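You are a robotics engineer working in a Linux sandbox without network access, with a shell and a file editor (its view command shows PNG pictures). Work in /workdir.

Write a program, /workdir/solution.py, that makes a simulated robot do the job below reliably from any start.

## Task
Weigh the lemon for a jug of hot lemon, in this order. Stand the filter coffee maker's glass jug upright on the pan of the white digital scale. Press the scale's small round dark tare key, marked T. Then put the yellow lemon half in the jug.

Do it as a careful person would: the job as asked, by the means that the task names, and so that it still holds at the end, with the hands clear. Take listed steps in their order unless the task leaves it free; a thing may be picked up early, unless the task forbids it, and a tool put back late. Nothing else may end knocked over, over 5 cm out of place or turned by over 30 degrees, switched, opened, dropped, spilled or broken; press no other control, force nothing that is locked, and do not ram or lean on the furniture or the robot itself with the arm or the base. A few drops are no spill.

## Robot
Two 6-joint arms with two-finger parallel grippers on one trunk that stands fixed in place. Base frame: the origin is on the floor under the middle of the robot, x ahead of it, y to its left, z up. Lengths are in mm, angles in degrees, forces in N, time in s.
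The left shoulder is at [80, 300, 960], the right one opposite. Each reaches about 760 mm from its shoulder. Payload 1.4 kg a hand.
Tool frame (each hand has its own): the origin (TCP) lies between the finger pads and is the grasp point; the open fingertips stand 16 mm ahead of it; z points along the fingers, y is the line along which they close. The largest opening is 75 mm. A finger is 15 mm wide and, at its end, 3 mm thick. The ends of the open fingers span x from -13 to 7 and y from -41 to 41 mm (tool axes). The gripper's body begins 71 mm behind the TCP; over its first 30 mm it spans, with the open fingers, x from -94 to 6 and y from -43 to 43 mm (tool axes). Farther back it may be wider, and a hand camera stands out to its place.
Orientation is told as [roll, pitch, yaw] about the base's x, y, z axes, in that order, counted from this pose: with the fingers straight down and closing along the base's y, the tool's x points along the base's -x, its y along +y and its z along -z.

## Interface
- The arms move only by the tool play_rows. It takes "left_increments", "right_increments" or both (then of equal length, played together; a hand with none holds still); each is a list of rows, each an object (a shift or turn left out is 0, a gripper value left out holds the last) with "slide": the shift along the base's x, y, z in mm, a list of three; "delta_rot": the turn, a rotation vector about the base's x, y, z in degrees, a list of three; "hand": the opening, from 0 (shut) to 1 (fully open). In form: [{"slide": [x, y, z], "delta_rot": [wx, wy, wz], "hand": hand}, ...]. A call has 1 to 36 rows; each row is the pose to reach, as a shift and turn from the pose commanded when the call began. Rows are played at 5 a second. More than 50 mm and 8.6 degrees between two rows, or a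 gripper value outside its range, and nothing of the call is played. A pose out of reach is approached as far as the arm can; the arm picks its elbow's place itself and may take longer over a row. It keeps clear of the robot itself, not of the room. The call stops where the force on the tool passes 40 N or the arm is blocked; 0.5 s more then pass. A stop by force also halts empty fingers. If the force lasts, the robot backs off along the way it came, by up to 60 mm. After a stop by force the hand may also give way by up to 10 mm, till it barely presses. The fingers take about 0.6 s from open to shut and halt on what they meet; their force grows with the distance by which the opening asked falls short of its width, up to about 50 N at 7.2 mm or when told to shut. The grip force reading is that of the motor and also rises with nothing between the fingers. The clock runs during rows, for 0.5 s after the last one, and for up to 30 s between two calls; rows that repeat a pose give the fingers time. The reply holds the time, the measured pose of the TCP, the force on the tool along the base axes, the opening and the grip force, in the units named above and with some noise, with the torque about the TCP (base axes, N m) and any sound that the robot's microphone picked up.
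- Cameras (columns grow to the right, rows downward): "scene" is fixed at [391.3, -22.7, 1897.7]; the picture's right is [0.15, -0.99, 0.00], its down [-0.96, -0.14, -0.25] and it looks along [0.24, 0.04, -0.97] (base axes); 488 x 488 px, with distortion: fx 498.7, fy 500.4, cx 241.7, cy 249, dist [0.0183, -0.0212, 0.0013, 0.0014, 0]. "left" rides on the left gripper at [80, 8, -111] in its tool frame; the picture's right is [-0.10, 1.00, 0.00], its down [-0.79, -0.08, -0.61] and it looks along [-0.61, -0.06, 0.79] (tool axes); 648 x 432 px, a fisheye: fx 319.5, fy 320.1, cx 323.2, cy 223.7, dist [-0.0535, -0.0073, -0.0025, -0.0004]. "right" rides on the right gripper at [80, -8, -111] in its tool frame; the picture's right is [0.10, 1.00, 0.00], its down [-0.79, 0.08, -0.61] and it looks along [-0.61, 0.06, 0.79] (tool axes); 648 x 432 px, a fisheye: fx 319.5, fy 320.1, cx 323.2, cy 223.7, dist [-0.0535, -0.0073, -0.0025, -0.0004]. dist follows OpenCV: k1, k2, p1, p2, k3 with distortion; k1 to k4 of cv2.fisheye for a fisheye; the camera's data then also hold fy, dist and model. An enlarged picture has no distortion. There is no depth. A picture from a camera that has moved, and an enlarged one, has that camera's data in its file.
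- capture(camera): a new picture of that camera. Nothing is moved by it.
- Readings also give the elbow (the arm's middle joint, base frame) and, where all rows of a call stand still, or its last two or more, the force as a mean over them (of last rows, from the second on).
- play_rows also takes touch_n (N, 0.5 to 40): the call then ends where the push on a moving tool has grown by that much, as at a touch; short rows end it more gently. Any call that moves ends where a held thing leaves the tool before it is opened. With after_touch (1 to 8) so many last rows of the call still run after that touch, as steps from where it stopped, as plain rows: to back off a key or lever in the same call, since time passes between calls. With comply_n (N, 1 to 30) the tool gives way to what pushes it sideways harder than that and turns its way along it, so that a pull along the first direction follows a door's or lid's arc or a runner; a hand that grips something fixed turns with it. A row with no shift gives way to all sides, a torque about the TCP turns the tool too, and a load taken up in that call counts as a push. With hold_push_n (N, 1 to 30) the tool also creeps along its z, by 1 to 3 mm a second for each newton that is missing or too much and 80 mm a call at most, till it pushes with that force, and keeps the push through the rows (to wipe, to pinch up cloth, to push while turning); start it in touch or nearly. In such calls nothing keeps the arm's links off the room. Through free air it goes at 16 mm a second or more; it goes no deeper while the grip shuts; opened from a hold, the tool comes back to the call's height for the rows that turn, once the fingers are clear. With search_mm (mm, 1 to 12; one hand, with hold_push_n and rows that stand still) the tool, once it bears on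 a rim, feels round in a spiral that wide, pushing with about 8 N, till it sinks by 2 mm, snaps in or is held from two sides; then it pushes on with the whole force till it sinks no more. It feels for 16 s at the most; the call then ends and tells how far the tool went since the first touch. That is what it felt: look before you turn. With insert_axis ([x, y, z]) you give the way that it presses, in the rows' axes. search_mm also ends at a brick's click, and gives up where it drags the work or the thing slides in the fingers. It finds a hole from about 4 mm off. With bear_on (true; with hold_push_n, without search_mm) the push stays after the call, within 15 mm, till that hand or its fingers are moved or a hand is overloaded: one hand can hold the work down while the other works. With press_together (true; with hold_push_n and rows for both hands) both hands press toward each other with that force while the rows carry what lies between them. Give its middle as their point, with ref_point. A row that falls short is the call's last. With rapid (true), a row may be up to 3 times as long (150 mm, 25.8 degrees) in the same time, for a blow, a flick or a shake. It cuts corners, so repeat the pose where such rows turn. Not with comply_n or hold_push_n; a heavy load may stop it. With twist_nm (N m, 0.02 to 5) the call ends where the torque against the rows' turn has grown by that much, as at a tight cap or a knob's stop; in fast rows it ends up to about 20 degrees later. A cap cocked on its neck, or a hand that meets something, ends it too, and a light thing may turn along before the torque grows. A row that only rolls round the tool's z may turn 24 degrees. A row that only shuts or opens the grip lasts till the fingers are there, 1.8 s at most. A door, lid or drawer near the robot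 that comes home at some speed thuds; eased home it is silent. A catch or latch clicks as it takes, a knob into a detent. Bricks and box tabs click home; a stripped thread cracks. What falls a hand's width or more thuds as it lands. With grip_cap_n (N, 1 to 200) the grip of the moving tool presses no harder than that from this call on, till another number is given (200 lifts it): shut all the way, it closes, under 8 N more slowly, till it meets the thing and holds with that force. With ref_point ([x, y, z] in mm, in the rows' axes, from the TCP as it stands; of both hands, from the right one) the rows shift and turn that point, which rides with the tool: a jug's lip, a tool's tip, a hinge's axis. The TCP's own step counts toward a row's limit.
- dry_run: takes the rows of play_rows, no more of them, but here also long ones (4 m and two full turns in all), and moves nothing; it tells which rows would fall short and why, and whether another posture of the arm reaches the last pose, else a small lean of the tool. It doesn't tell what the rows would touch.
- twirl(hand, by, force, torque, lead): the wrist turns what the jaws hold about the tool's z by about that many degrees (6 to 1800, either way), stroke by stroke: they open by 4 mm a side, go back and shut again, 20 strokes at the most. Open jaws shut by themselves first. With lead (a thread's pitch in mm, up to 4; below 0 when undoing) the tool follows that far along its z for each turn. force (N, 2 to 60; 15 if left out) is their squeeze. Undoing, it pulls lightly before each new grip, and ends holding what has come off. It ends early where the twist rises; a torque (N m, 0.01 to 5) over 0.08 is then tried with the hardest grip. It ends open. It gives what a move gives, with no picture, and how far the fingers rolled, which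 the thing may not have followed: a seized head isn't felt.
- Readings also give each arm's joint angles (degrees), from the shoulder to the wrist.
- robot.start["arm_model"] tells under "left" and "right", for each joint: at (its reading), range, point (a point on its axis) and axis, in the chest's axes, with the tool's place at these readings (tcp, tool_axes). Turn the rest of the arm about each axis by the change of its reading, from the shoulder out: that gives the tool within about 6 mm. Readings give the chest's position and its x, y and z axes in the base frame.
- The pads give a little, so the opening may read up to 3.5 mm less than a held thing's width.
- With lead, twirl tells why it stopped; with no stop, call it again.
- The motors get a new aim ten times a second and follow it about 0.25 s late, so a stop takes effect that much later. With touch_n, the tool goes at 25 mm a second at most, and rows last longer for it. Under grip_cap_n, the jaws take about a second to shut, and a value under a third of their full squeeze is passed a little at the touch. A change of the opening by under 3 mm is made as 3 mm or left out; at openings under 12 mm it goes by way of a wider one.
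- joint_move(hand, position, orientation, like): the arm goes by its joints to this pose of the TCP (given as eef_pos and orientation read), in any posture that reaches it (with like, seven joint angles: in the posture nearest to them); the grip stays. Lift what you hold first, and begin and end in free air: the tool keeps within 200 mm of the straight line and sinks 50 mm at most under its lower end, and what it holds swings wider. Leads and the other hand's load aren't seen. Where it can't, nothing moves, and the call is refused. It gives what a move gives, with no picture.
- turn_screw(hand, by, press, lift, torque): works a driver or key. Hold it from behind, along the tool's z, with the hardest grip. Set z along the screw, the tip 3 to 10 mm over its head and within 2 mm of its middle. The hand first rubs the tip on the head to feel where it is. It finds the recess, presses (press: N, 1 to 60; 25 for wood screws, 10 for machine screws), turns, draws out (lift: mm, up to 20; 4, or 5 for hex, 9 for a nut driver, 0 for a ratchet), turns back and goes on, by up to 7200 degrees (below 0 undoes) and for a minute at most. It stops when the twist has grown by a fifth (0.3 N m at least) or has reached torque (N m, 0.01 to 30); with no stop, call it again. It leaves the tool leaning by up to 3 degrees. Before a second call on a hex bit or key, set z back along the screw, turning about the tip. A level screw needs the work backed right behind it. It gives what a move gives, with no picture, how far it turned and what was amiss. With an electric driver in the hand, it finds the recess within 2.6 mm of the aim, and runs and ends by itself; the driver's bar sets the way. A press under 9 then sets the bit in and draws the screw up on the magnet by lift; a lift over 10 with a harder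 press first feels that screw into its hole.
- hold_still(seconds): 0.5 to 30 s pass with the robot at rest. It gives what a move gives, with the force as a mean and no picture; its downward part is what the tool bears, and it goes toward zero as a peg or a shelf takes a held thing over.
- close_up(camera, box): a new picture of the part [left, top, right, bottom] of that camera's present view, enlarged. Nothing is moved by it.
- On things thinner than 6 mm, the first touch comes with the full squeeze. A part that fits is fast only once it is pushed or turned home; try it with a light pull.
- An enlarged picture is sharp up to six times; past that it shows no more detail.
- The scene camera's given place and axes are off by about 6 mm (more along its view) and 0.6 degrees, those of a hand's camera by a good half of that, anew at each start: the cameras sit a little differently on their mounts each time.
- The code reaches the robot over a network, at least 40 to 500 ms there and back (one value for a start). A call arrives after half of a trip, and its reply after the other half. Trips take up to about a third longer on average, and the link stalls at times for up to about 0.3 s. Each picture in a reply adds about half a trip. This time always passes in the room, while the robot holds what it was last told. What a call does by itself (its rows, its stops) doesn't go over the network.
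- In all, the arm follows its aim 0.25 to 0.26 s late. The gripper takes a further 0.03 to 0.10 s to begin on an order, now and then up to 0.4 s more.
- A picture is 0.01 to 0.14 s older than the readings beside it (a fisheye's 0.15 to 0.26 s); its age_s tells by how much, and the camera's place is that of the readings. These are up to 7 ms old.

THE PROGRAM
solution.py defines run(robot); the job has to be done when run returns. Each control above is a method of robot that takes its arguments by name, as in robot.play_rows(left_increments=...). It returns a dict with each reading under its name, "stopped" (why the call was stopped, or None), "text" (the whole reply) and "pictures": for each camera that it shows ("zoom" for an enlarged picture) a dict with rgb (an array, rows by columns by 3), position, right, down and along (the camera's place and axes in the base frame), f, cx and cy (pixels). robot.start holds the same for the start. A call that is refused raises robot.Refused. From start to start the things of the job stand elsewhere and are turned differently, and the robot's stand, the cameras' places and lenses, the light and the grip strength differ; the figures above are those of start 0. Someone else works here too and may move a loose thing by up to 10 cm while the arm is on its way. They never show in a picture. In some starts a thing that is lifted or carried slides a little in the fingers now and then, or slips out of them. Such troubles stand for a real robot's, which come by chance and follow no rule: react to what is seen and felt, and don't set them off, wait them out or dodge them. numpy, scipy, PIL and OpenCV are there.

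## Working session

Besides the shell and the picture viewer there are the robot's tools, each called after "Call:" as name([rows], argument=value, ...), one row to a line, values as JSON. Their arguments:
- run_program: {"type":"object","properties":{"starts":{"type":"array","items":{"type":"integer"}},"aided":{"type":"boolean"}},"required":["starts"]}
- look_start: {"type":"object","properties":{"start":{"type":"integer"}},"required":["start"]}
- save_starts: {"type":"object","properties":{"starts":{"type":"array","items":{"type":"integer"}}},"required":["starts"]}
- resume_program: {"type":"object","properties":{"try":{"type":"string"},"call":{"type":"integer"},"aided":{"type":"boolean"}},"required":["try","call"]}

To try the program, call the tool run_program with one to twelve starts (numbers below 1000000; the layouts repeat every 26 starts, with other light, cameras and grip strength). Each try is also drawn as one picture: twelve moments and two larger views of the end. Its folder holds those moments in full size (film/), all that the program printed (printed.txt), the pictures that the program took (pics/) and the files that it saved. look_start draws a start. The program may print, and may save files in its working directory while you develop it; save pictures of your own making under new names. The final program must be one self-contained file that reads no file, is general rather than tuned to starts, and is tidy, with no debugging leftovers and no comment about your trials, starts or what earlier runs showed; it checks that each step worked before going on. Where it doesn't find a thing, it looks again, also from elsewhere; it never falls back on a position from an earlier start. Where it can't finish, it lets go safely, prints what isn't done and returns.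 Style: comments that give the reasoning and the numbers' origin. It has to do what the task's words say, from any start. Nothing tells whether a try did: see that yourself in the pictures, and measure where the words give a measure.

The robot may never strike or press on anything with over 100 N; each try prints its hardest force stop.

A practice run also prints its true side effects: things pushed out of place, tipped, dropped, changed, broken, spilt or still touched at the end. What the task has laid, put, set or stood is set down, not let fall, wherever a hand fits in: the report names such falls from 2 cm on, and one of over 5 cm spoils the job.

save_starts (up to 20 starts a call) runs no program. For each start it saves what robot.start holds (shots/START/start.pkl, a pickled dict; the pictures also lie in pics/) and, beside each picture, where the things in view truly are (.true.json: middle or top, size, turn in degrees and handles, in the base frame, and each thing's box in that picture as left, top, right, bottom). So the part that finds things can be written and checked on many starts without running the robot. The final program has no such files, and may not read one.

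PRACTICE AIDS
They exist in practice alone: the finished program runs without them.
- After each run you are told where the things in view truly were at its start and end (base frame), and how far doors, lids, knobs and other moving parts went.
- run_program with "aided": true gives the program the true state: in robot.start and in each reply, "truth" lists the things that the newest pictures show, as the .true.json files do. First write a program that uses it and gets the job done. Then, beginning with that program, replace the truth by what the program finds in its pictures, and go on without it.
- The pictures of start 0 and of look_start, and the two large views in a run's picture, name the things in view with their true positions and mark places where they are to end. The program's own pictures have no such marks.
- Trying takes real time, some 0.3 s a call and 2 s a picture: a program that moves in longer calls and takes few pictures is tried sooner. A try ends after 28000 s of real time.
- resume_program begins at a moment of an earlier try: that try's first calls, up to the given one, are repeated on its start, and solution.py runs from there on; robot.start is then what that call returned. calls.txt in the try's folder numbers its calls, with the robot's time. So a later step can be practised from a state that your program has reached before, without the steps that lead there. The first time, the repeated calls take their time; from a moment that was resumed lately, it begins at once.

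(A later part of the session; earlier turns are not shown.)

Call:
run_program(starts=[208,209,210,211,212,213,214,215,216,217,218,219])

```text
start 208: the program ran to its end; ended at 326 s after 173 calls; force stops 0; side effects: none; picture: runs/032_start208/film.png
truly, at the start (base frame, mm): coffee jug middle [740.0, 251.0, 892.0], turned -168.0 degrees; kitchen scale pan top [678.0, -48.0, 808.0], turned -90.0 degrees; kitchen scale tare button middle [574.0, -103.0, 809.0], slid to -0.0 (shut 0.0, open 2.0); lemon half middle [717.0, -300.0, 803.0], turned 47.0 degrees; corner cupboard second drawer middle [643.0, -250.0, 678.0], slid to 0.0 (shut 0.0, open 266.0); coffee maker switch middle [714.0, 336.0, 814.0], turned to 0.0 degrees (shut 0.0, open 50.0); corner cupboard first drawer middle [643.0, 150.0, 678.0], slid to 0.0 (shut 0.0, open 266.0); kitchen scale middle [660.0, -48.0, 799.0], turned -90.0 degrees; coffee filter cone middle [764.0, 256.0, 1023.0], turned -148.0 degrees; filter coffee maker middle [789.0, 216.0, 944.0], turned -148.0 degrees
truly, at the end (base frame, mm): coffee jug middle [660.0, -36.0, 872.0], turned 153.0 degrees; kitchen scale pan top [678.0, -48.0, 808.0], turned -90.0 degrees; kitchen scale tare button middle [574.0, -103.0, 809.0], slid to -0.0 (shut 0.0, open 2.0); lemon half middle [682.0, -45.0, 825.0], turned 70.0 degrees; coffee maker switch middle [714.0, 336.0, 814.0], turned to 0.0 degrees (shut 0.0, open 50.0); coffee filter cone middle [764.0, 256.0, 1023.0], turned -148.0 degrees; corner cupboard first drawer middle [643.0, 150.0, 678.0], slid to 0.0 (shut 0.0, open 266.0); filter coffee maker middle [789.0, 216.0, 944.0], turned -148.0 degrees; corner cupboard second drawer middle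 [643.0, -250.0, 678.0], slid to 0.0 (shut 0.0, open 266.0); kitchen scale middle [660.0, -48.0, 799.0], turned -90.0 degrees; mug middle [783.0, 247.0, 1228.0], turned -170.0 degrees; mug middle [783.0, 132.0, 1228.0], turned -170.0 degrees
truly, parts that move: kitchen scale tare button slides from 0 (shut) to 2 (open) mm: -0 at the start, -0 to 2 on the way, -0 at the end; corner cupboard second drawer slides from 0 (shut) to 266 (open) mm: 0 at the start, 0 to 0 on the way, 0 at the end; coffee maker switch turns from 0 (shut) to 50 (open) degrees: 0 at the start, 0 to 0 on the way, 0 at the end; corner cupboard first drawer slides from 0 (shut) to 266 (open) mm: 0 at the start, 0 to 0 on the way, 0 at the end
Setback in putting the lemon in the jug: the lemon has been moved
Setback in putting the lemon in the jug: stopped in row 7 (right hand): the held thing left the tool; the commanded pose is now the measured one
Setback in putting the lemon in the jug: stopped in row 11 (right hand): the held thing left the tool; the commanded pose is now the measured one
Done: the jug stands on the tared scale, with the lemon in it.

start 209: the program ran to its end; ended at 172 s after 96 calls; force stops 0; side effects: none; picture: runs/032_start209/film.png
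truly, at the start (base frame, mm): coffee jug middle [740.0, 251.0, 892.0], turned -168.0 degrees; kitchen scale pan top [606.0, -100.0, 808.0], turned -90.0 degrees; kitchen scale tare button middle [502.0, -155.0, 809.0], slid to -0.0 (shut 0.0, open 2.0); lemon half middle [563.0, -288.0, 803.0], turned -143.0 degrees; kitchen scale middle [588.0, -100.0, 799.0], turned -90.0 degrees; corner cupboard second drawer middle [643.0, -250.0, 678.0], slid to 0.0 (shut 0.0, open 266.0); coffee maker switch middle [714.0, 336.0, 814.0], turned to 0.0 degrees (shut 0.0, open 50.0); corner cupboard first drawer middle [643.0, 150.0, 678.0], slid to 0.0 (shut 0.0, open 266.0); coffee filter cone middle [764.0, 256.0, 1023.0], turned -148.0 degrees; filter coffee maker middle [789.0, 216.0, 944.0], turned -148.0 degrees
truly, at the end (base frame, mm): coffee jug middle [593.0, -88.0, 872.0], turned 145.0 degrees; kitchen scale pan top [606.0, -100.0, 808.0], turned -90.0 degrees; kitchen scale tare button middle [502.0, -155.0, 809.0], slid to -0.0 (shut 0.0, open 2.0); lemon half middle [610.0, -104.0, 825.0], turned -124.0 degrees; coffee maker switch middle [714.0, 336.0, 814.0], turned to 0.0 degrees (shut 0.0, open 50.0); coffee filter cone middle [764.0, 256.0, 1023.0], turned -148.0 degrees; kitchen scale middle [588.0, -100.0, 799.0], turned -90.0 degrees; corner cupboard first drawer middle [643.0, 150.0, 678.0], slid to 0.0 (shut 0.0, open 266.0); filter coffee maker middle [789.0, 216.0, 944.0], turned -148.0 degrees; corner cupboard second drawer middle [643.0, -250.0, 678.0], slid to 0.0 (shut 0.0, open 266.0); mug middle [783.0, 247.0, 1228.0], turned -170.0 degrees; mug middle [783.0, 132.0, 1228.0], turned -170.0 degrees
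truly, parts that move: kitchen scale tare button slides from 0 (shut) to 2 (open) mm: -0 at the start, -0 to 1.9 on the way, -0 at the end; corner cupboard second drawer slides from 0 (shut) to 266 (open) mm: 0 at the start, 0 to 0 on the way, 0 at the end; coffee maker switch turns from 0 (shut) to 50 (open) degrees: 0 at the start, 0 to 0 on the way, 0 at the end; corner cupboard first drawer slides from 0 (shut) to 266 (open) mm: 0 at the start, 0 to 0 on the way, 0 at the end
Done: the jug stands on the tared scale, with the lemon in it.

start 210: the program ran to its end; ended at 156 s after 96 calls; force stops 0; side effects: none; picture: runs/032_start210/film.png
truly, at the start (base frame, mm): coffee jug middle [740.0, 251.0, 892.0], turned -168.0 degrees; kitchen scale pan top [678.0, -147.0, 808.0], turned -90.0 degrees; kitchen scale tare button middle [574.0, -202.0, 809.0], slid to -0.0 (shut 0.0, open 2.0); lemon half middle [644.0, -383.0, 803.0], turned -22.0 degrees; kitchen scale middle [660.0, -147.0, 799.0], turned -90.0 degrees; corner cupboard second drawer middle [643.0, -250.0, 678.0], slid to 0.0 (shut 0.0, open 266.0); coffee maker switch middle [714.0, 336.0, 814.0], turned to 0.0 degrees (shut 0.0, open 50.0); corner cupboard first drawer middle [643.0, 150.0, 678.0], slid to 0.0 (shut 0.0, open 266.0); coffee filter cone middle [764.0, 256.0, 1023.0], turned -148.0 degrees; filter coffee maker middle [789.0, 216.0, 944.0], turned -148.0 degrees
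truly, at the end (base frame, mm): coffee jug middle [658.0, -131.0, 872.0], turned 143.0 degrees; kitchen scale pan top [678.0, -147.0, 808.0], turned -90.0 degrees; kitchen scale tare button middle [574.0, -202.0, 809.0], slid to -0.0 (shut 0.0, open 2.0); lemon half middle [676.0, -146.0, 825.0], turned 1.0 degrees; coffee filter cone middle [764.0, 256.0, 1023.0], turned -148.0 degrees; coffee maker switch middle [714.0, 336.0, 814.0], turned to 0.0 degrees (shut 0.0, open 50.0); kitchen scale middle [660.0, -147.0, 799.0], turned -90.0 degrees; corner cupboard first drawer middle [643.0, 150.0, 678.0], slid to 0.0 (shut 0.0, open 266.0); filter coffee maker middle [789.0, 216.0, 944.0], turned -148.0 degrees; corner cupboard second drawer middle [643.0, -250.0, 678.0], slid to 0.0 (shut 0.0, open 266.0); mug middle [783.0, 247.0, 1228.0], turned -170.0 degrees; mug middle [783.0, 132.0, 1228.0], turned -170.0 degrees
truly, parts that move: kitchen scale tare button slides from 0 (shut) to 2 (open) mm: -0 at the start, -0 to 2 on the way, -0 at the end; corner cupboard second drawer slides from 0 (shut) to 266 (open) mm: 0 at the start, 0 to 0 on the way, 0 at the end; coffee maker switch turns from 0 (shut) to 50 (open) degrees: 0 at the start, 0 to 0 on the way, 0 at the end; corner cupboard first drawer slides from 0 (shut) to 266 (open) mm: 0 at the start, 0 to 0 on the way, 0 at the end
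Done: the jug stands on the tared scale, with the lemon in it.

start 211: the program ran to its end; ended at 211 s after 141 calls; force stops 0; side effects: none; picture: runs/032_start211/film.png
truly, at the start (base frame, mm): coffee jug middle [690.0, 251.0, 892.0], turned -168.0 degrees; kitchen scale pan top [628.0, -190.0, 808.0], turned -90.0 degrees; kitchen scale tare button middle [524.0, -245.0, 809.0], slid to -0.0 (shut 0.0, open 2.0); lemon half middle [710.0, -395.0, 803.0], turned 178.0 degrees; kitchen scale middle [610.0, -190.0, 799.0], turned -90.0 degrees; coffee maker switch middle [664.0, 336.0, 814.0], turned to 0.0 degrees (shut 0.0, open 50.0); corner cupboard second drawer middle [593.0, -250.0, 678.0], slid to 0.0 (shut 0.0, open 266.0); corner cupboard first drawer middle [593.0, 150.0, 678.0], slid to 0.0 (shut 0.0, open 266.0); coffee filter cone middle [714.0, 256.0, 1023.0], turned -148.0 degrees; filter coffee maker middle [739.0, 216.0, 944.0], turned -148.0 degrees
truly, at the end (base frame, mm): coffee jug middle [609.0, -173.0, 872.0], turned 139.0 degrees; kitchen scale pan top [628.0, -190.0, 808.0], turned -90.0 degrees; kitchen scale tare button middle [524.0, -245.0, 809.0], slid to -0.0 (shut 0.0, open 2.0); lemon half middle [624.0, -190.0, 825.0], turned -156.0 degrees; coffee maker switch middle [664.0, 336.0, 814.0], turned to 0.0 degrees (shut 0.0, open 50.0); coffee filter cone middle [714.0, 256.0, 1023.0], turned -148.0 degrees; kitchen scale middle [610.0, -190.0, 799.0], turned -90.0 degrees; filter coffee maker middle [739.0, 216.0, 944.0], turned -148.0 degrees; corner cupboard first drawer middle [593.0, 150.0, 678.0], slid to 0.0 (shut 0.0, open 266.0); corner cupboard second drawer middle [593.0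, -250.0, 678.0], slid to 0.0 (shut 0.0, open 266.0); mug middle [733.0, 247.0, 1228.0], turned -170.0 degrees; mug middle [733.0, 132.0, 1228.0], turned -170.0 degrees
truly, parts that move: kitchen scale tare button slides from 0 (shut) to 2 (open) mm: -0 at the start, -0 to 2 on the way, -0 at the end; coffee maker switch turns from 0 (shut) to 50 (open) degrees: 0 at the start, 0 to 0 on the way, 0 at the end; corner cupboard second drawer slides from 0 (shut) to 266 (open) mm: 0 at the start, 0 to 0 on the way, 0 at the end; corner cupboard first drawer slides from 0 (shut) to 266 (open) mm: 0 at the start, 0 to 0 on the way, 0 at the end
Setback in putting the lemon in the jug: stopped in row 6 (right hand): the held thing left the tool; the commanded pose is now the measured one
Setback in putting the lemon in the jug: stopped in row 9 (right hand): the held thing left the tool; the commanded pose is now the measured one
Done: the jug stands on the tared scale, with the lemon in it.

start 212: the program ran to its end; ended at 145 s after 96 calls; force stops 0; side effects: none; picture: runs/032_start212/film.png
truly, at the start (base frame, mm): coffee jug middle [740.0, 251.0, 892.0], turned -168.0 degrees; kitchen scale pan top [678.0, -61.0, 808.0], turned -90.0 degrees; kitchen scale tare button middle [574.0, -116.0, 809.0], slid to -0.0 (shut 0.0, open 2.0); lemon half middle [692.0, -211.0, 803.0], turned -115.0 degrees; corner cupboard second drawer middle [643.0, -250.0, 678.0], slid to 0.0 (shut 0.0, open 266.0); coffee maker switch middle [714.0, 336.0, 814.0], turned to 0.0 degrees (shut 0.0, open 50.0); corner cupboard first drawer middle [643.0, 150.0, 678.0], slid to 0.0 (shut 0.0, open 266.0); kitchen scale middle [660.0, -61.0, 799.0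], turned -90.0 degrees; coffee filter cone middle [764.0, 256.0, 1023.0], turned -148.0 degrees; filter coffee maker middle [789.0, 216.0, 944.0], turned -148.0 degrees
truly, at the end (base frame, mm): coffee jug middle [658.0, -48.0, 872.0], turned 149.0 degrees; kitchen scale pan top [678.0, -61.0, 808.0], turned -90.0 degrees; kitchen scale tare button middle [574.0, -116.0, 809.0], slid to -0.0 (shut 0.0, open 2.0); lemon half middle [674.0, -62.0, 825.0], turned -101.0 degrees; coffee filter cone middle [764.0, 256.0, 1023.0], turned -148.0 degrees; coffee maker switch middle [714.0, 336.0, 814.0], turned to 0.0 degrees (shut 0.0, open 50.0); corner cupboard first drawer middle [643.0, 150.0, 678.0], slid to 0.0 (shut 0.0, open 266.0); filter coffee maker middle [789.0, 216.0, 944.0], turned -148.0 degrees; corner cupboard second drawer middle [643.0, -250.0, 678.0], slid to 0.0 (shut 0.0, open 266.0); kitchen scale middle [660.0, -61.0, 799.0], turned -90.0 degrees; mug middle [783.0, 247.0, 1228.0], turned -170.0 degrees; mug middle [783.0, 132.0, 1228.0], turned -170.0 degrees
truly, parts that move: kitchen scale tare button slides from 0 (shut) to 2 (open) mm: -0 at the start, -0 to 2 on the way, -0 at the end; corner cupboard second drawer slides from 0 (shut) to 266 (open) mm: 0 at the start, 0 to 0 on the way, 0 at the end; coffee maker switch turns from 0 (shut) to 50 (open) degrees: 0 at the start, 0 to 0 on the way, 0 at the end; corner cupboard first drawer slides from 0 (shut) to 266 (open) mm: 0 at the start, 0 to 0 on the way, 0 at the end
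Done: the jug stands on the tared scale, with the lemon in it.

start 213: the program ran to its end; ended at 141 s after 96 calls; force stops 0; side effects: none; picture: runs/032_start213/film.png
truly, at the start (base frame, mm): coffee jug middle [740.0, 201.0, 892.0], turned -168.0 degrees; kitchen scale pan top [678.0, -208.0, 808.0], turned -90.0 degrees; kitchen scale tare button middle [574.0, -263.0, 809.0], slid to -0.0 (shut 0.0, open 2.0); lemon half middle [669.0, -362.0, 803.0], turned -174.0 degrees; kitchen scale middle [660.0, -208.0, 799.0], turned -90.0 degrees; corner cupboard second drawer middle [643.0, -300.0, 678.0], slid to 0.0 (shut 0.0, open 266.0); coffee maker switch middle [714.0, 286.0, 814.0], turned to 0.0 degrees (shut 0.0, open 50.0); corner cupboard first drawer middle [643.0, 100.0, 678.0], slid to 0.0 (shut 0.0, open 266.0); coffee filter cone middle [764.0, 206.0, 1023.0], turned -148.0 degrees; filter coffee maker middle [789.0, 166.0, 944.0], turned -148.0 degrees
truly, at the end (base frame, mm): coffee jug middle [663.0, -196.0, 872.0], turned 142.0 degrees; kitchen scale pan top [678.0, -208.0, 808.0], turned -90.0 degrees; kitchen scale tare button middle [574.0, -263.0, 809.0], slid to -0.0 (shut 0.0, open 2.0); lemon half middle [679.0, -213.0, 825.0], turned -159.0 degrees; coffee maker switch middle [714.0, 286.0, 814.0], turned to 0.0 degrees (shut 0.0, open 50.0); coffee filter cone middle [764.0, 206.0, 1023.0], turned -148.0 degrees; kitchen scale middle [660.0, -208.0, 799.0], turned -90.0 degrees; filter coffee maker middle [789.0, 166.0, 944.0], turned -148.0 degrees; corner cupboard first drawer middle [643.0, 100.0, 678.0], slid to 0.0 (shut 0.0, open 266.0); corner cupboard second drawer middle [643.0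, -300.0, 678.0], slid to 0.0 (shut 0.0, open 266.0); mug middle [783.0, 197.0, 1228.0], turned -170.0 degrees
truly, parts that move: kitchen scale tare button slides from 0 (shut) to 2 (open) mm: -0 at the start, -0 to 2 on the way, -0 at the end; corner cupboard second drawer slides from 0 (shut) to 266 (open) mm: 0 at the start, 0 to 0 on the way, 0 at the end; coffee maker switch turns from 0 (shut) to 50 (open) degrees: 0 at the start, 0 to 0 on the way, 0 at the end; corner cupboard first drawer slides from 0 (shut) to 266 (open) mm: 0 at the start, 0 to 0 on the way, 0 at the end
Done: the jug stands on the tared scale, with the lemon in it.

start 214: the program ran to its end; ended at 147 s after 94 calls; force stops 0; side effects: none; picture: runs/032_start214/film.png
truly, at the start (base frame, mm): coffee jug middle [790.0, 251.0, 892.0], turned -168.0 degrees; kitchen scale pan top [698.0, -100.0, 808.0], turned -90.0 degrees; kitchen scale tare button middle [594.0, -155.0, 809.0], slid to -0.0 (shut 0.0, open 2.0); lemon half middle [603.0, -258.0, 803.0], turned -89.0 degrees; kitchen scale middle [680.0, -100.0, 799.0], turned -90.0 degrees; corner cupboard second drawer middle [693.0, -250.0, 678.0], slid to 0.0 (shut 0.0, open 266.0); coffee maker switch middle [764.0, 336.0, 814.0], turned to 0.0 degrees (shut 0.0, open 50.0); corner cupboard first drawer middle [693.0, 150.0, 678.0], slid to 0.0 (shut 0.0, open 266.0); coffee filter cone middle [814.0, 256.0, 1023.0], turned -148.0 degrees
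truly, at the end (base frame, mm): coffee jug middle [681.0, -90.0, 872.0], turned 146.0 degrees; kitchen scale pan top [698.0, -100.0, 808.0], turned -90.0 degrees; kitchen scale tare button middle [594.0, -155.0, 809.0], slid to -0.0 (shut 0.0, open 2.0); lemon half middle [699.0, -104.0, 825.0], turned -76.0 degrees; coffee filter cone middle [814.0, 256.0, 1023.0], turned -148.0 degrees; coffee maker switch middle [764.0, 336.0, 814.0], turned to 0.0 degrees (shut 0.0, open 50.0); kitchen scale middle [680.0, -100.0, 799.0], turned -90.0 degrees; corner cupboard first drawer middle [693.0, 150.0, 678.0], slid to 0.0 (shut 0.0, open 266.0); corner cupboard second drawer middle [693.0, -250.0, 678.0], slid to 0.0 (shut 0.0, open 266.0); filter coffee maker middle [839.0, 216.0, 944.0], turned -148.0 degrees
truly, parts that move: kitchen scale tare button slides from 0 (shut) to 2 (open) mm: -0 at the start, -0 to 2 on the way, -0 at the end; corner cupboard second drawer slides from 0 (shut) to 266 (open) mm: 0 at the start, 0 to 0 on the way, 0 at the end; coffee maker switch turns from 0 (shut) to 50 (open) degrees: 0 at the start, 0 to 0 on the way, 0 at the end; corner cupboard first drawer slides from 0 (shut) to 266 (open) mm: 0 at the start, 0 to 0 on the way, 0 at the end
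Done: the jug stands on the tared scale, with the lemon in it.

start 215: the program ran to its end; ended at 173 s after 117 calls; force stops 0; side effects: none; picture: runs/032_start215/film.png
truly, at the start (base frame, mm): coffee jug middle [740.0, 201.0, 892.0], turned -168.0 degrees; kitchen scale pan top [645.0, -150.0, 808.0], turned -90.0 degrees; kitchen scale tare button middle [541.0, -205.0, 809.0], slid to -0.0 (shut 0.0, open 2.0); lemon half middle [654.0, -458.0, 803.0], turned -37.0 degrees; kitchen scale middle [627.0, -150.0, 799.0], turned -90.0 degrees; corner cupboard second drawer middle [643.0, -300.0, 678.0], slid to 0.0 (shut 0.0, open 266.0); coffee maker switch middle [714.0, 286.0, 814.0], turned to 0.0 degrees (shut 0.0, open 50.0); corner cupboard first drawer middle [643.0, 100.0, 678.0], slid to 0.0 (shut 0.0, open 266.0); coffee filter cone middle [764.0, 206.0, 1023.0], turned -148.0 degrees; filter coffee maker middle [789.0, 166.0, 944.0], turned -148.0 degrees
truly, at the end (base frame, mm): coffee jug middle [625.0, -135.0, 872.0], turned 144.0 degrees; kitchen scale pan top [645.0, -150.0, 808.0], turned -90.0 degrees; kitchen scale tare button middle [541.0, -205.0, 809.0], slid to -0.0 (shut 0.0, open 2.0); lemon half middle [641.0, -150.0, 825.0], turned -9.0 degrees; coffee maker switch middle [714.0, 286.0, 814.0], turned to 0.0 degrees (shut 0.0, open 50.0); coffee filter cone middle [764.0, 206.0, 1023.0], turned -148.0 degrees; kitchen scale middle [627.0, -150.0, 799.0], turned -90.0 degrees; filter coffee maker middle [789.0, 166.0, 944.0], turned -148.0 degrees; corner cupboard second drawer middle [643.0, -300.0, 678.0], slid to 0.0 (shut 0.0, open 266.0); corner cupboard first drawer middle [643.0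, 100.0, 678.0], slid to 0.0 (shut 0.0, open 266.0); mug middle [783.0, 197.0, 1228.0], turned -170.0 degrees
truly, parts that move: kitchen scale tare button slides from 0 (shut) to 2 (open) mm: -0 at the start, -0 to 2 on the way, -0 at the end; corner cupboard second drawer slides from 0 (shut) to 266 (open) mm: 0 at the start, 0 to 0 on the way, 0 at the end; coffee maker switch turns from 0 (shut) to 50 (open) degrees: 0 at the start, 0 to 0 on the way, 0 at the end; corner cupboard first drawer slides from 0 (shut) to 266 (open) mm: 0 at the start, 0 to 0 on the way, 0 at the end
Setback in putting the lemon in the jug: stopped in row 6 (right hand): the held thing left the tool; the commanded pose is now the measured one
Done: the jug stands on the tared scale, with the lemon in it.

start 216: the program ran to its end; ended at 144 s after 96 calls; force stops 0; side effects: none; picture: runs/032_start216/film.png
truly, at the start (base frame, mm): coffee jug middle [690.0, 251.0, 892.0], turned -168.0 degrees; kitchen scale pan top [678.0, -100.0, 808.0], turned -90.0 degrees; kitchen scale tare button middle [574.0, -155.0, 809.0], slid to -0.0 (shut 0.0, open 2.0); lemon half middle [548.0, -249.0, 803.0], turned 99.0 degrees; coffee maker switch middle [664.0, 336.0, 814.0], turned to 0.0 degrees (shut 0.0, open 50.0); corner cupboard second drawer middle [593.0, -250.0, 678.0], slid to 0.0 (shut 0.0, open 266.0); corner cupboard first drawer middle [593.0, 150.0, 678.0], slid to 0.0 (shut 0.0, open 266.0); kitchen scale middle [660.0, -100.0, 799.0], turned -90.0 degrees; coffee filter cone middle [714.0, 256.0, 1023.0], turned -148.0 degrees; filter coffee maker middle [739.0, 216.0, 944.0], turned -148.0 degrees
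truly, at the end (base frame, mm): coffee jug middle [662.0, -91.0, 872.0], turned 146.0 degrees; kitchen scale pan top [678.0, -100.0, 808.0], turned -90.0 degrees; kitchen scale tare button middle [574.0, -155.0, 809.0], slid to -0.0 (shut 0.0, open 2.0); lemon half middle [681.0, -106.0, 825.0], turned 109.0 degrees; coffee filter cone middle [714.0, 256.0, 1023.0], turned -148.0 degrees; coffee maker switch middle [664.0, 336.0, 814.0], turned to 0.0 degrees (shut 0.0, open 50.0); filter coffee maker middle [739.0, 216.0, 944.0], turned -148.0 degrees; corner cupboard first drawer middle [593.0, 150.0, 678.0], slid to 0.0 (shut 0.0, open 266.0); corner cupboard second drawer middle [593.0, -250.0, 678.0], slid to 0.0 (shut 0.0, open 266.0); kitchen scale middle [660.0, -100.0, 799.0], turned -90.0 degrees; mug middle [733.0, 247.0, 1228.0], turned -170.0 degrees; mug middle [733.0, 132.0, 1228.0], turned -170.0 degrees; mug middle [733.0, 17.0, 1228.0], turned -170.0 degrees
truly, parts that move: kitchen scale tare button slides from 0 (shut) to 2 (open) mm: -0 at the start, -0 to 2 on the way, -0 at the end; coffee maker switch turns from 0 (shut) to 50 (open) degrees: 0 at the start, 0 to 0 on the way, 0 at the end; corner cupboard second drawer slides from 0 (shut) to 266 (open) mm: 0 at the start, 0 to 0 on the way, 0 at the end; corner cupboard first drawer slides from 0 (shut) to 266 (open) mm: 0 at the start, 0 to 0 on the way, 0 at the end
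Done: the jug stands on the tared scale, with the lemon in it.

start 217: the program ran to its end; ended at 162 s after 97 calls; force stops 0; side effects: none; picture: runs/032_start217/film.png
truly, at the start (base frame, mm): coffee jug middle [740.0, 251.0, 892.0], turned -168.0 degrees; kitchen scale pan top [678.0, -169.0, 808.0], turned -90.0 degrees; kitchen scale tare button middle [574.0, -224.0, 809.0], slid to -0.0 (shut 0.0, open 2.0); lemon half middle [672.0, -377.0, 803.0], turned -52.0 degrees; kitchen scale middle [660.0, -169.0, 799.0], turned -90.0 degrees; coffee maker switch middle [714.0, 336.0, 814.0], turned to 0.0 degrees (shut 0.0, open 50.0); corner cupboard second drawer middle [643.0, -250.0, 678.0], slid to 0.0 (shut 0.0, open 266.0); corner cupboard first drawer middle [643.0, 150.0, 678.0], slid to 0.0 (shut 0.0, open 266.0); coffee filter cone middle [764.0, 256.0, 1023.0], turned -148.0 degrees; filter coffee maker middle [789.0, 216.0, 944.0], turned -148.0 degrees
truly, at the end (base frame, mm): coffee jug middle [660.0, -153.0, 872.0], turned 142.0 degrees; kitchen scale pan top [678.0, -169.0, 808.0], turned -90.0 degrees; kitchen scale tare button middle [574.0, -224.0, 809.0], slid to -0.0 (shut 0.0, open 2.0); lemon half middle [674.0, -168.0, 825.0], turned -31.0 degrees; coffee maker switch middle [714.0, 336.0, 814.0], turned to 0.0 degrees (shut 0.0, open 50.0); coffee filter cone middle [764.0, 256.0, 1023.0], turned -148.0 degrees; corner cupboard first drawer middle [643.0, 150.0, 678.0], slid to 0.0 (shut 0.0, open 266.0); kitchen scale middle [660.0, -169.0, 799.0], turned -90.0 degrees; filter coffee maker middle [789.0, 216.0, 944.0], turned -148.0 degrees; corner cupboard second drawer middle [643.0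, -250.0, 678.0], slid to 0.0 (shut 0.0, open 266.0); mug middle [783.0, 247.0, 1228.0], turned -170.0 degrees; mug middle [783.0, 132.0, 1228.0], turned -170.0 degrees
truly, parts that move: kitchen scale tare button slides from 0 (shut) to 2 (open) mm: -0 at the start, -0 to 2 on the way, -0 at the end; coffee maker switch turns from 0 (shut) to 50 (open) degrees: 0 at the start, 0 to 0 on the way, 0 at the end; corner cupboard second drawer slides from 0 (shut) to 266 (open) mm: 0 at the start, 0 to 0 on the way, 0 at the end; corner cupboard first drawer slides from 0 (shut) to 266 (open) mm: 0 at the start, 0 to 0 on the way, 0 at the end
Done: the jug stands on the tared scale, with the lemon in it.

start 218: the program ran to its end; ended at 168 s after 98 calls; force stops 0; side effects: none; picture: runs/032_start218/film.png
truly, at the start (base frame, mm): coffee jug middle [740.0, 251.0, 892.0], turned -168.0 degrees; kitchen scale pan top [678.0, -156.0, 808.0], turned -90.0 degrees; kitchen scale tare button middle [574.0, -211.0, 809.0], slid to -0.0 (shut 0.0, open 2.0); lemon half middle [694.0, -329.0, 803.0], turned -130.0 degrees; kitchen scale middle [660.0, -156.0, 799.0], turned -90.0 degrees; corner cupboard second drawer middle [643.0, -250.0, 678.0], slid to 0.0 (shut 0.0, open 266.0); coffee maker switch middle [714.0, 336.0, 814.0], turned to 0.0 degrees (shut 0.0, open 50.0); corner cupboard first drawer middle [643.0, 150.0, 678.0], slid to 0.0 (shut 0.0, open 266.0); coffee filter cone middle [764.0, 256.0, 1023.0], turned -148.0 degrees; filter coffee maker middle [789.0, 216.0, 944.0], turned -148.0 degrees
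truly, at the end (base frame, mm): coffee jug middle [665.0, -145.0, 872.0], turned 145.0 degrees; kitchen scale pan top [678.0, -156.0, 808.0], turned -90.0 degrees; kitchen scale tare button middle [574.0, -211.0, 809.0], slid to -0.0 (shut 0.0, open 2.0); lemon half middle [680.0, -162.0, 825.0], turned -115.0 degrees; coffee maker switch middle [714.0, 336.0, 814.0], turned to 0.0 degrees (shut 0.0, open 50.0); coffee filter cone middle [764.0, 256.0, 1023.0], turned -148.0 degrees; kitchen scale middle [660.0, -156.0, 799.0], turned -90.0 degrees; corner cupboard first drawer middle [643.0, 150.0, 678.0], slid to 0.0 (shut 0.0, open 266.0); filter coffee maker middle [789.0, 216.0, 944.0], turned -148.0 degrees; corner cupboard second drawer middle [643.0, -250.0, 678.0], slid to 0.0 (shut 0.0, open 266.0); mug middle [783.0, 247.0, 1228.0], turned -170.0 degrees; mug middle [783.0, 132.0, 1228.0], turned -170.0 degrees
truly, parts that move: kitchen scale tare button slides from 0 (shut) to 2 (open) mm: -0 at the start, -0 to 2 on the way, -0 at the end; corner cupboard second drawer slides from 0 (shut) to 266 (open) mm: 0 at the start, 0 to 0 on the way, 0 at the end; coffee maker switch turns from 0 (shut) to 50 (open) degrees: 0 at the start, 0 to 0 on the way, 0 at the end; corner cupboard first drawer slides from 0 (shut) to 266 (open) mm: 0 at the start, 0 to 0 on the way, 0 at the end
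Done: the jug stands on the tared scale, with the lemon in it.

start 219: the program ran to its end; ended at 171 s after 120 calls; force stops 0; side effects: none; picture: runs/032_start219/film.png
truly, at the start (base frame, mm): coffee jug middle [740.0, 251.0, 892.0], turned -168.0 degrees; kitchen scale pan top [617.0, -100.0, 808.0], turned -90.0 degrees; kitchen scale tare button middle [513.0, -155.0, 809.0], slid to -0.0 (shut 0.0, open 2.0); lemon half middle [626.0, -358.0, 803.0], turned -74.0 degrees; kitchen scale middle [599.0, -100.0, 799.0], turned -90.0 degrees; corner cupboard second drawer middle [643.0, -250.0, 678.0], slid to 0.0 (shut 0.0, open 266.0); coffee maker switch middle [714.0, 336.0, 814.0], turned to 0.0 degrees (shut 0.0, open 50.0); corner cupboard first drawer middle [643.0, 150.0, 678.0], slid to 0.0 (shut 0.0, open 266.0); coffee filter cone middle [764.0, 256.0, 1023.0], turned -148.0 degrees; filter coffee maker middle [789.0, 216.0, 944.0], turned -148.0 degrees
truly, at the end (base frame, mm): coffee jug middle [595.0, -84.0, 872.0], turned 148.0 degrees; kitchen scale pan top [617.0, -100.0, 808.0], turned -90.0 degrees; kitchen scale tare button middle [513.0, -155.0, 809.0], slid to -0.0 (shut 0.0, open 2.0); lemon half middle [613.0, -98.0, 825.0], turned -47.0 degrees; coffee maker switch middle [714.0, 336.0, 814.0], turned to 0.0 degrees (shut 0.0, open 50.0); coffee filter cone middle [764.0, 256.0, 1023.0], turned -148.0 degrees; kitchen scale middle [599.0, -100.0, 799.0], turned -90.0 degrees; corner cupboard first drawer middle [643.0, 150.0, 678.0], slid to 0.0 (shut 0.0, open 266.0); filter coffee maker middle [789.0, 216.0, 944.0], turned -148.0 degrees; corner cupboard second drawer middle [643.0,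 -250.0, 678.0], slid to 0.0 (shut 0.0, open 266.0); mug middle [783.0, 247.0, 1228.0], turned -170.0 degrees; mug middle [783.0, 132.0, 1228.0], turned -170.0 degrees
truly, parts that move: kitchen scale tare button slides from 0 (shut) to 2 (open) mm: -0 at the start, -0 to 2 on the way, -0 at the end; corner cupboard second drawer slides from 0 (shut) to 266 (open) mm: 0 at the start, 0 to 0 on the way, 0 at the end; coffee maker switch turns from 0 (shut) to 50 (open) degrees: 0 at the start, 0 to 0 on the way, 0 at the end; corner cupboard first drawer slides from 0 (shut) to 266 (open) mm: 0 at the start, 0 to 0 on the way, 0 at the end
Done: the jug stands on the tared scale, with the lemon in it.
```

View /workdir/runs/032_start208/film.png

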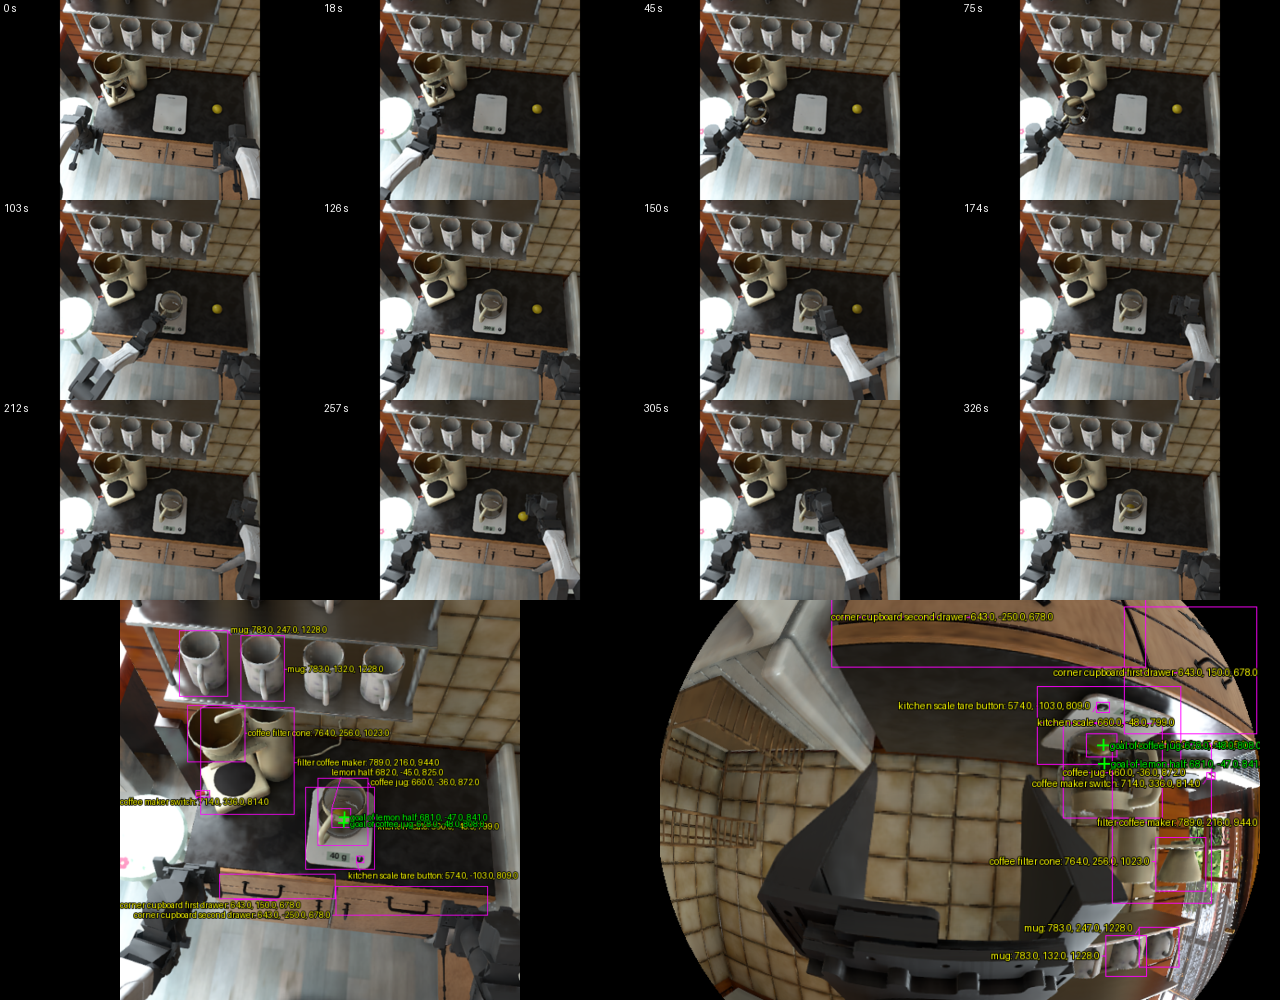

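```bash
cd /workdir && ls runs/032_start208 runs/032_start208/film && sed -n 70,175p runs/032_start208/calls.txt | cut -c1-220
```

```text
runs/032_start208:
calls.txt
film
film.png
pics
printed.txt
solution.py

runs/032_start208/film:
00_0s.png
01_18s.png
02_45s.png
03_75s.png
04_103s.png
05_126s.png
06_150s.png
07_174s.png
08_212s.png
09_257s.png
10_305s.png
11_326s.png
70 126.6 s close_up
71 127.3 s capture
72 134.3 s play_rows
73 134.7 s capture
74 139.3 s play_rows
75 139.7 s capture
76 142.0 s play_rows
77 142.4 s capture
78 144.7 s play_rows
79 147.2 s play_rows
80 147.6 s capture
81 149.9 s close_up
82 152.7 s play_rows
83 156.4 s play_rows
84 157.6 s joint_move
85 158.0 s capture
86 158.6 s capture
87 161.9 s capture
88 162.6 s close_up
89 164.4 s play_rows
90 164.8 s capture
91 169.7 s play_rows
92 170.1 s capture
93 174.4 s play_rows
94 174.9 s capture
95 177.8 s play_rows
96 181.9 s play_rows
97 183.1 s joint_move
98 183.5 s capture
99 184.1 s capture
100 187.1 s capture
101 187.9 s close_up
102 189.4 s play_rows
103 189.8 s capture
104 194.7 s play_rows
105 195.2 s capture
106 199.3 s play_rows
107 199.8 s capture
108 202.5 s play_rows
109 202.9 s capture
110 204.8 s play_rows
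111 206.1 s play_rows
112 209.5 s play_rows
113 211.9 s play_rows
114 214.2 s play_rows
115 215.3 s play_rows
116 217.2 s play_rows
117 219.8 s play_rows
118 223.7 s play_rows
119 224.9 s joint_move
120 225.2 s capture
121 225.9 s capture
122 229.2 s capture
123 230.1 s close_up
124 231.8 s play_rows
125 232.3 s capture
126 236.9 s play_rows
127 237.3 s capture
128 241.5 s play_rows
129 241.9 s capture
130 244.4 s play_rows
131 244.8 s capture
132 246.9 s play_rows
133 248.2 s play_rows
134 251.3 s play_rows
135 253.4 s play_rows
136 257.1 s play_rows
137 258.3 s play_rows
138 260.4 s play_rows
139 262.9 s play_rows
140 266.5 s play_rows
141 267.6 s joint_move
142 268.0 s capture
143 268.7 s capture
144 271.8 s capture
145 272.6 s close_up
146 274.4 s play_rows
147 274.8 s capture
148 279.4 s play_rows
149 279.8 s capture
150 284.1 s play_rows
151 284.5 s capture
152 287.2 s play_rows
153 287.7 s capture
154 289.6 s play_rows
155 290.9 s play_rows
156 294.5 s play_rows
157 296.6 s play_rows
158 301.7 s play_rows
159 302.1 s capture
160 305.1 s play_rows
161 305.5 s capture
162 307.7 s play_rows
163 309.9 s play_rows
164 311.7 s play_rows
165 314.4 s play_rows
166 317.1 s play_rows
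167 321.4 s play_rows
168 322.5 s joint_move
169 322.9 s capture
170 323.6 s capture
171 324.4 s close_up
172 325.1 s capture
173 325.8 s close_up
```

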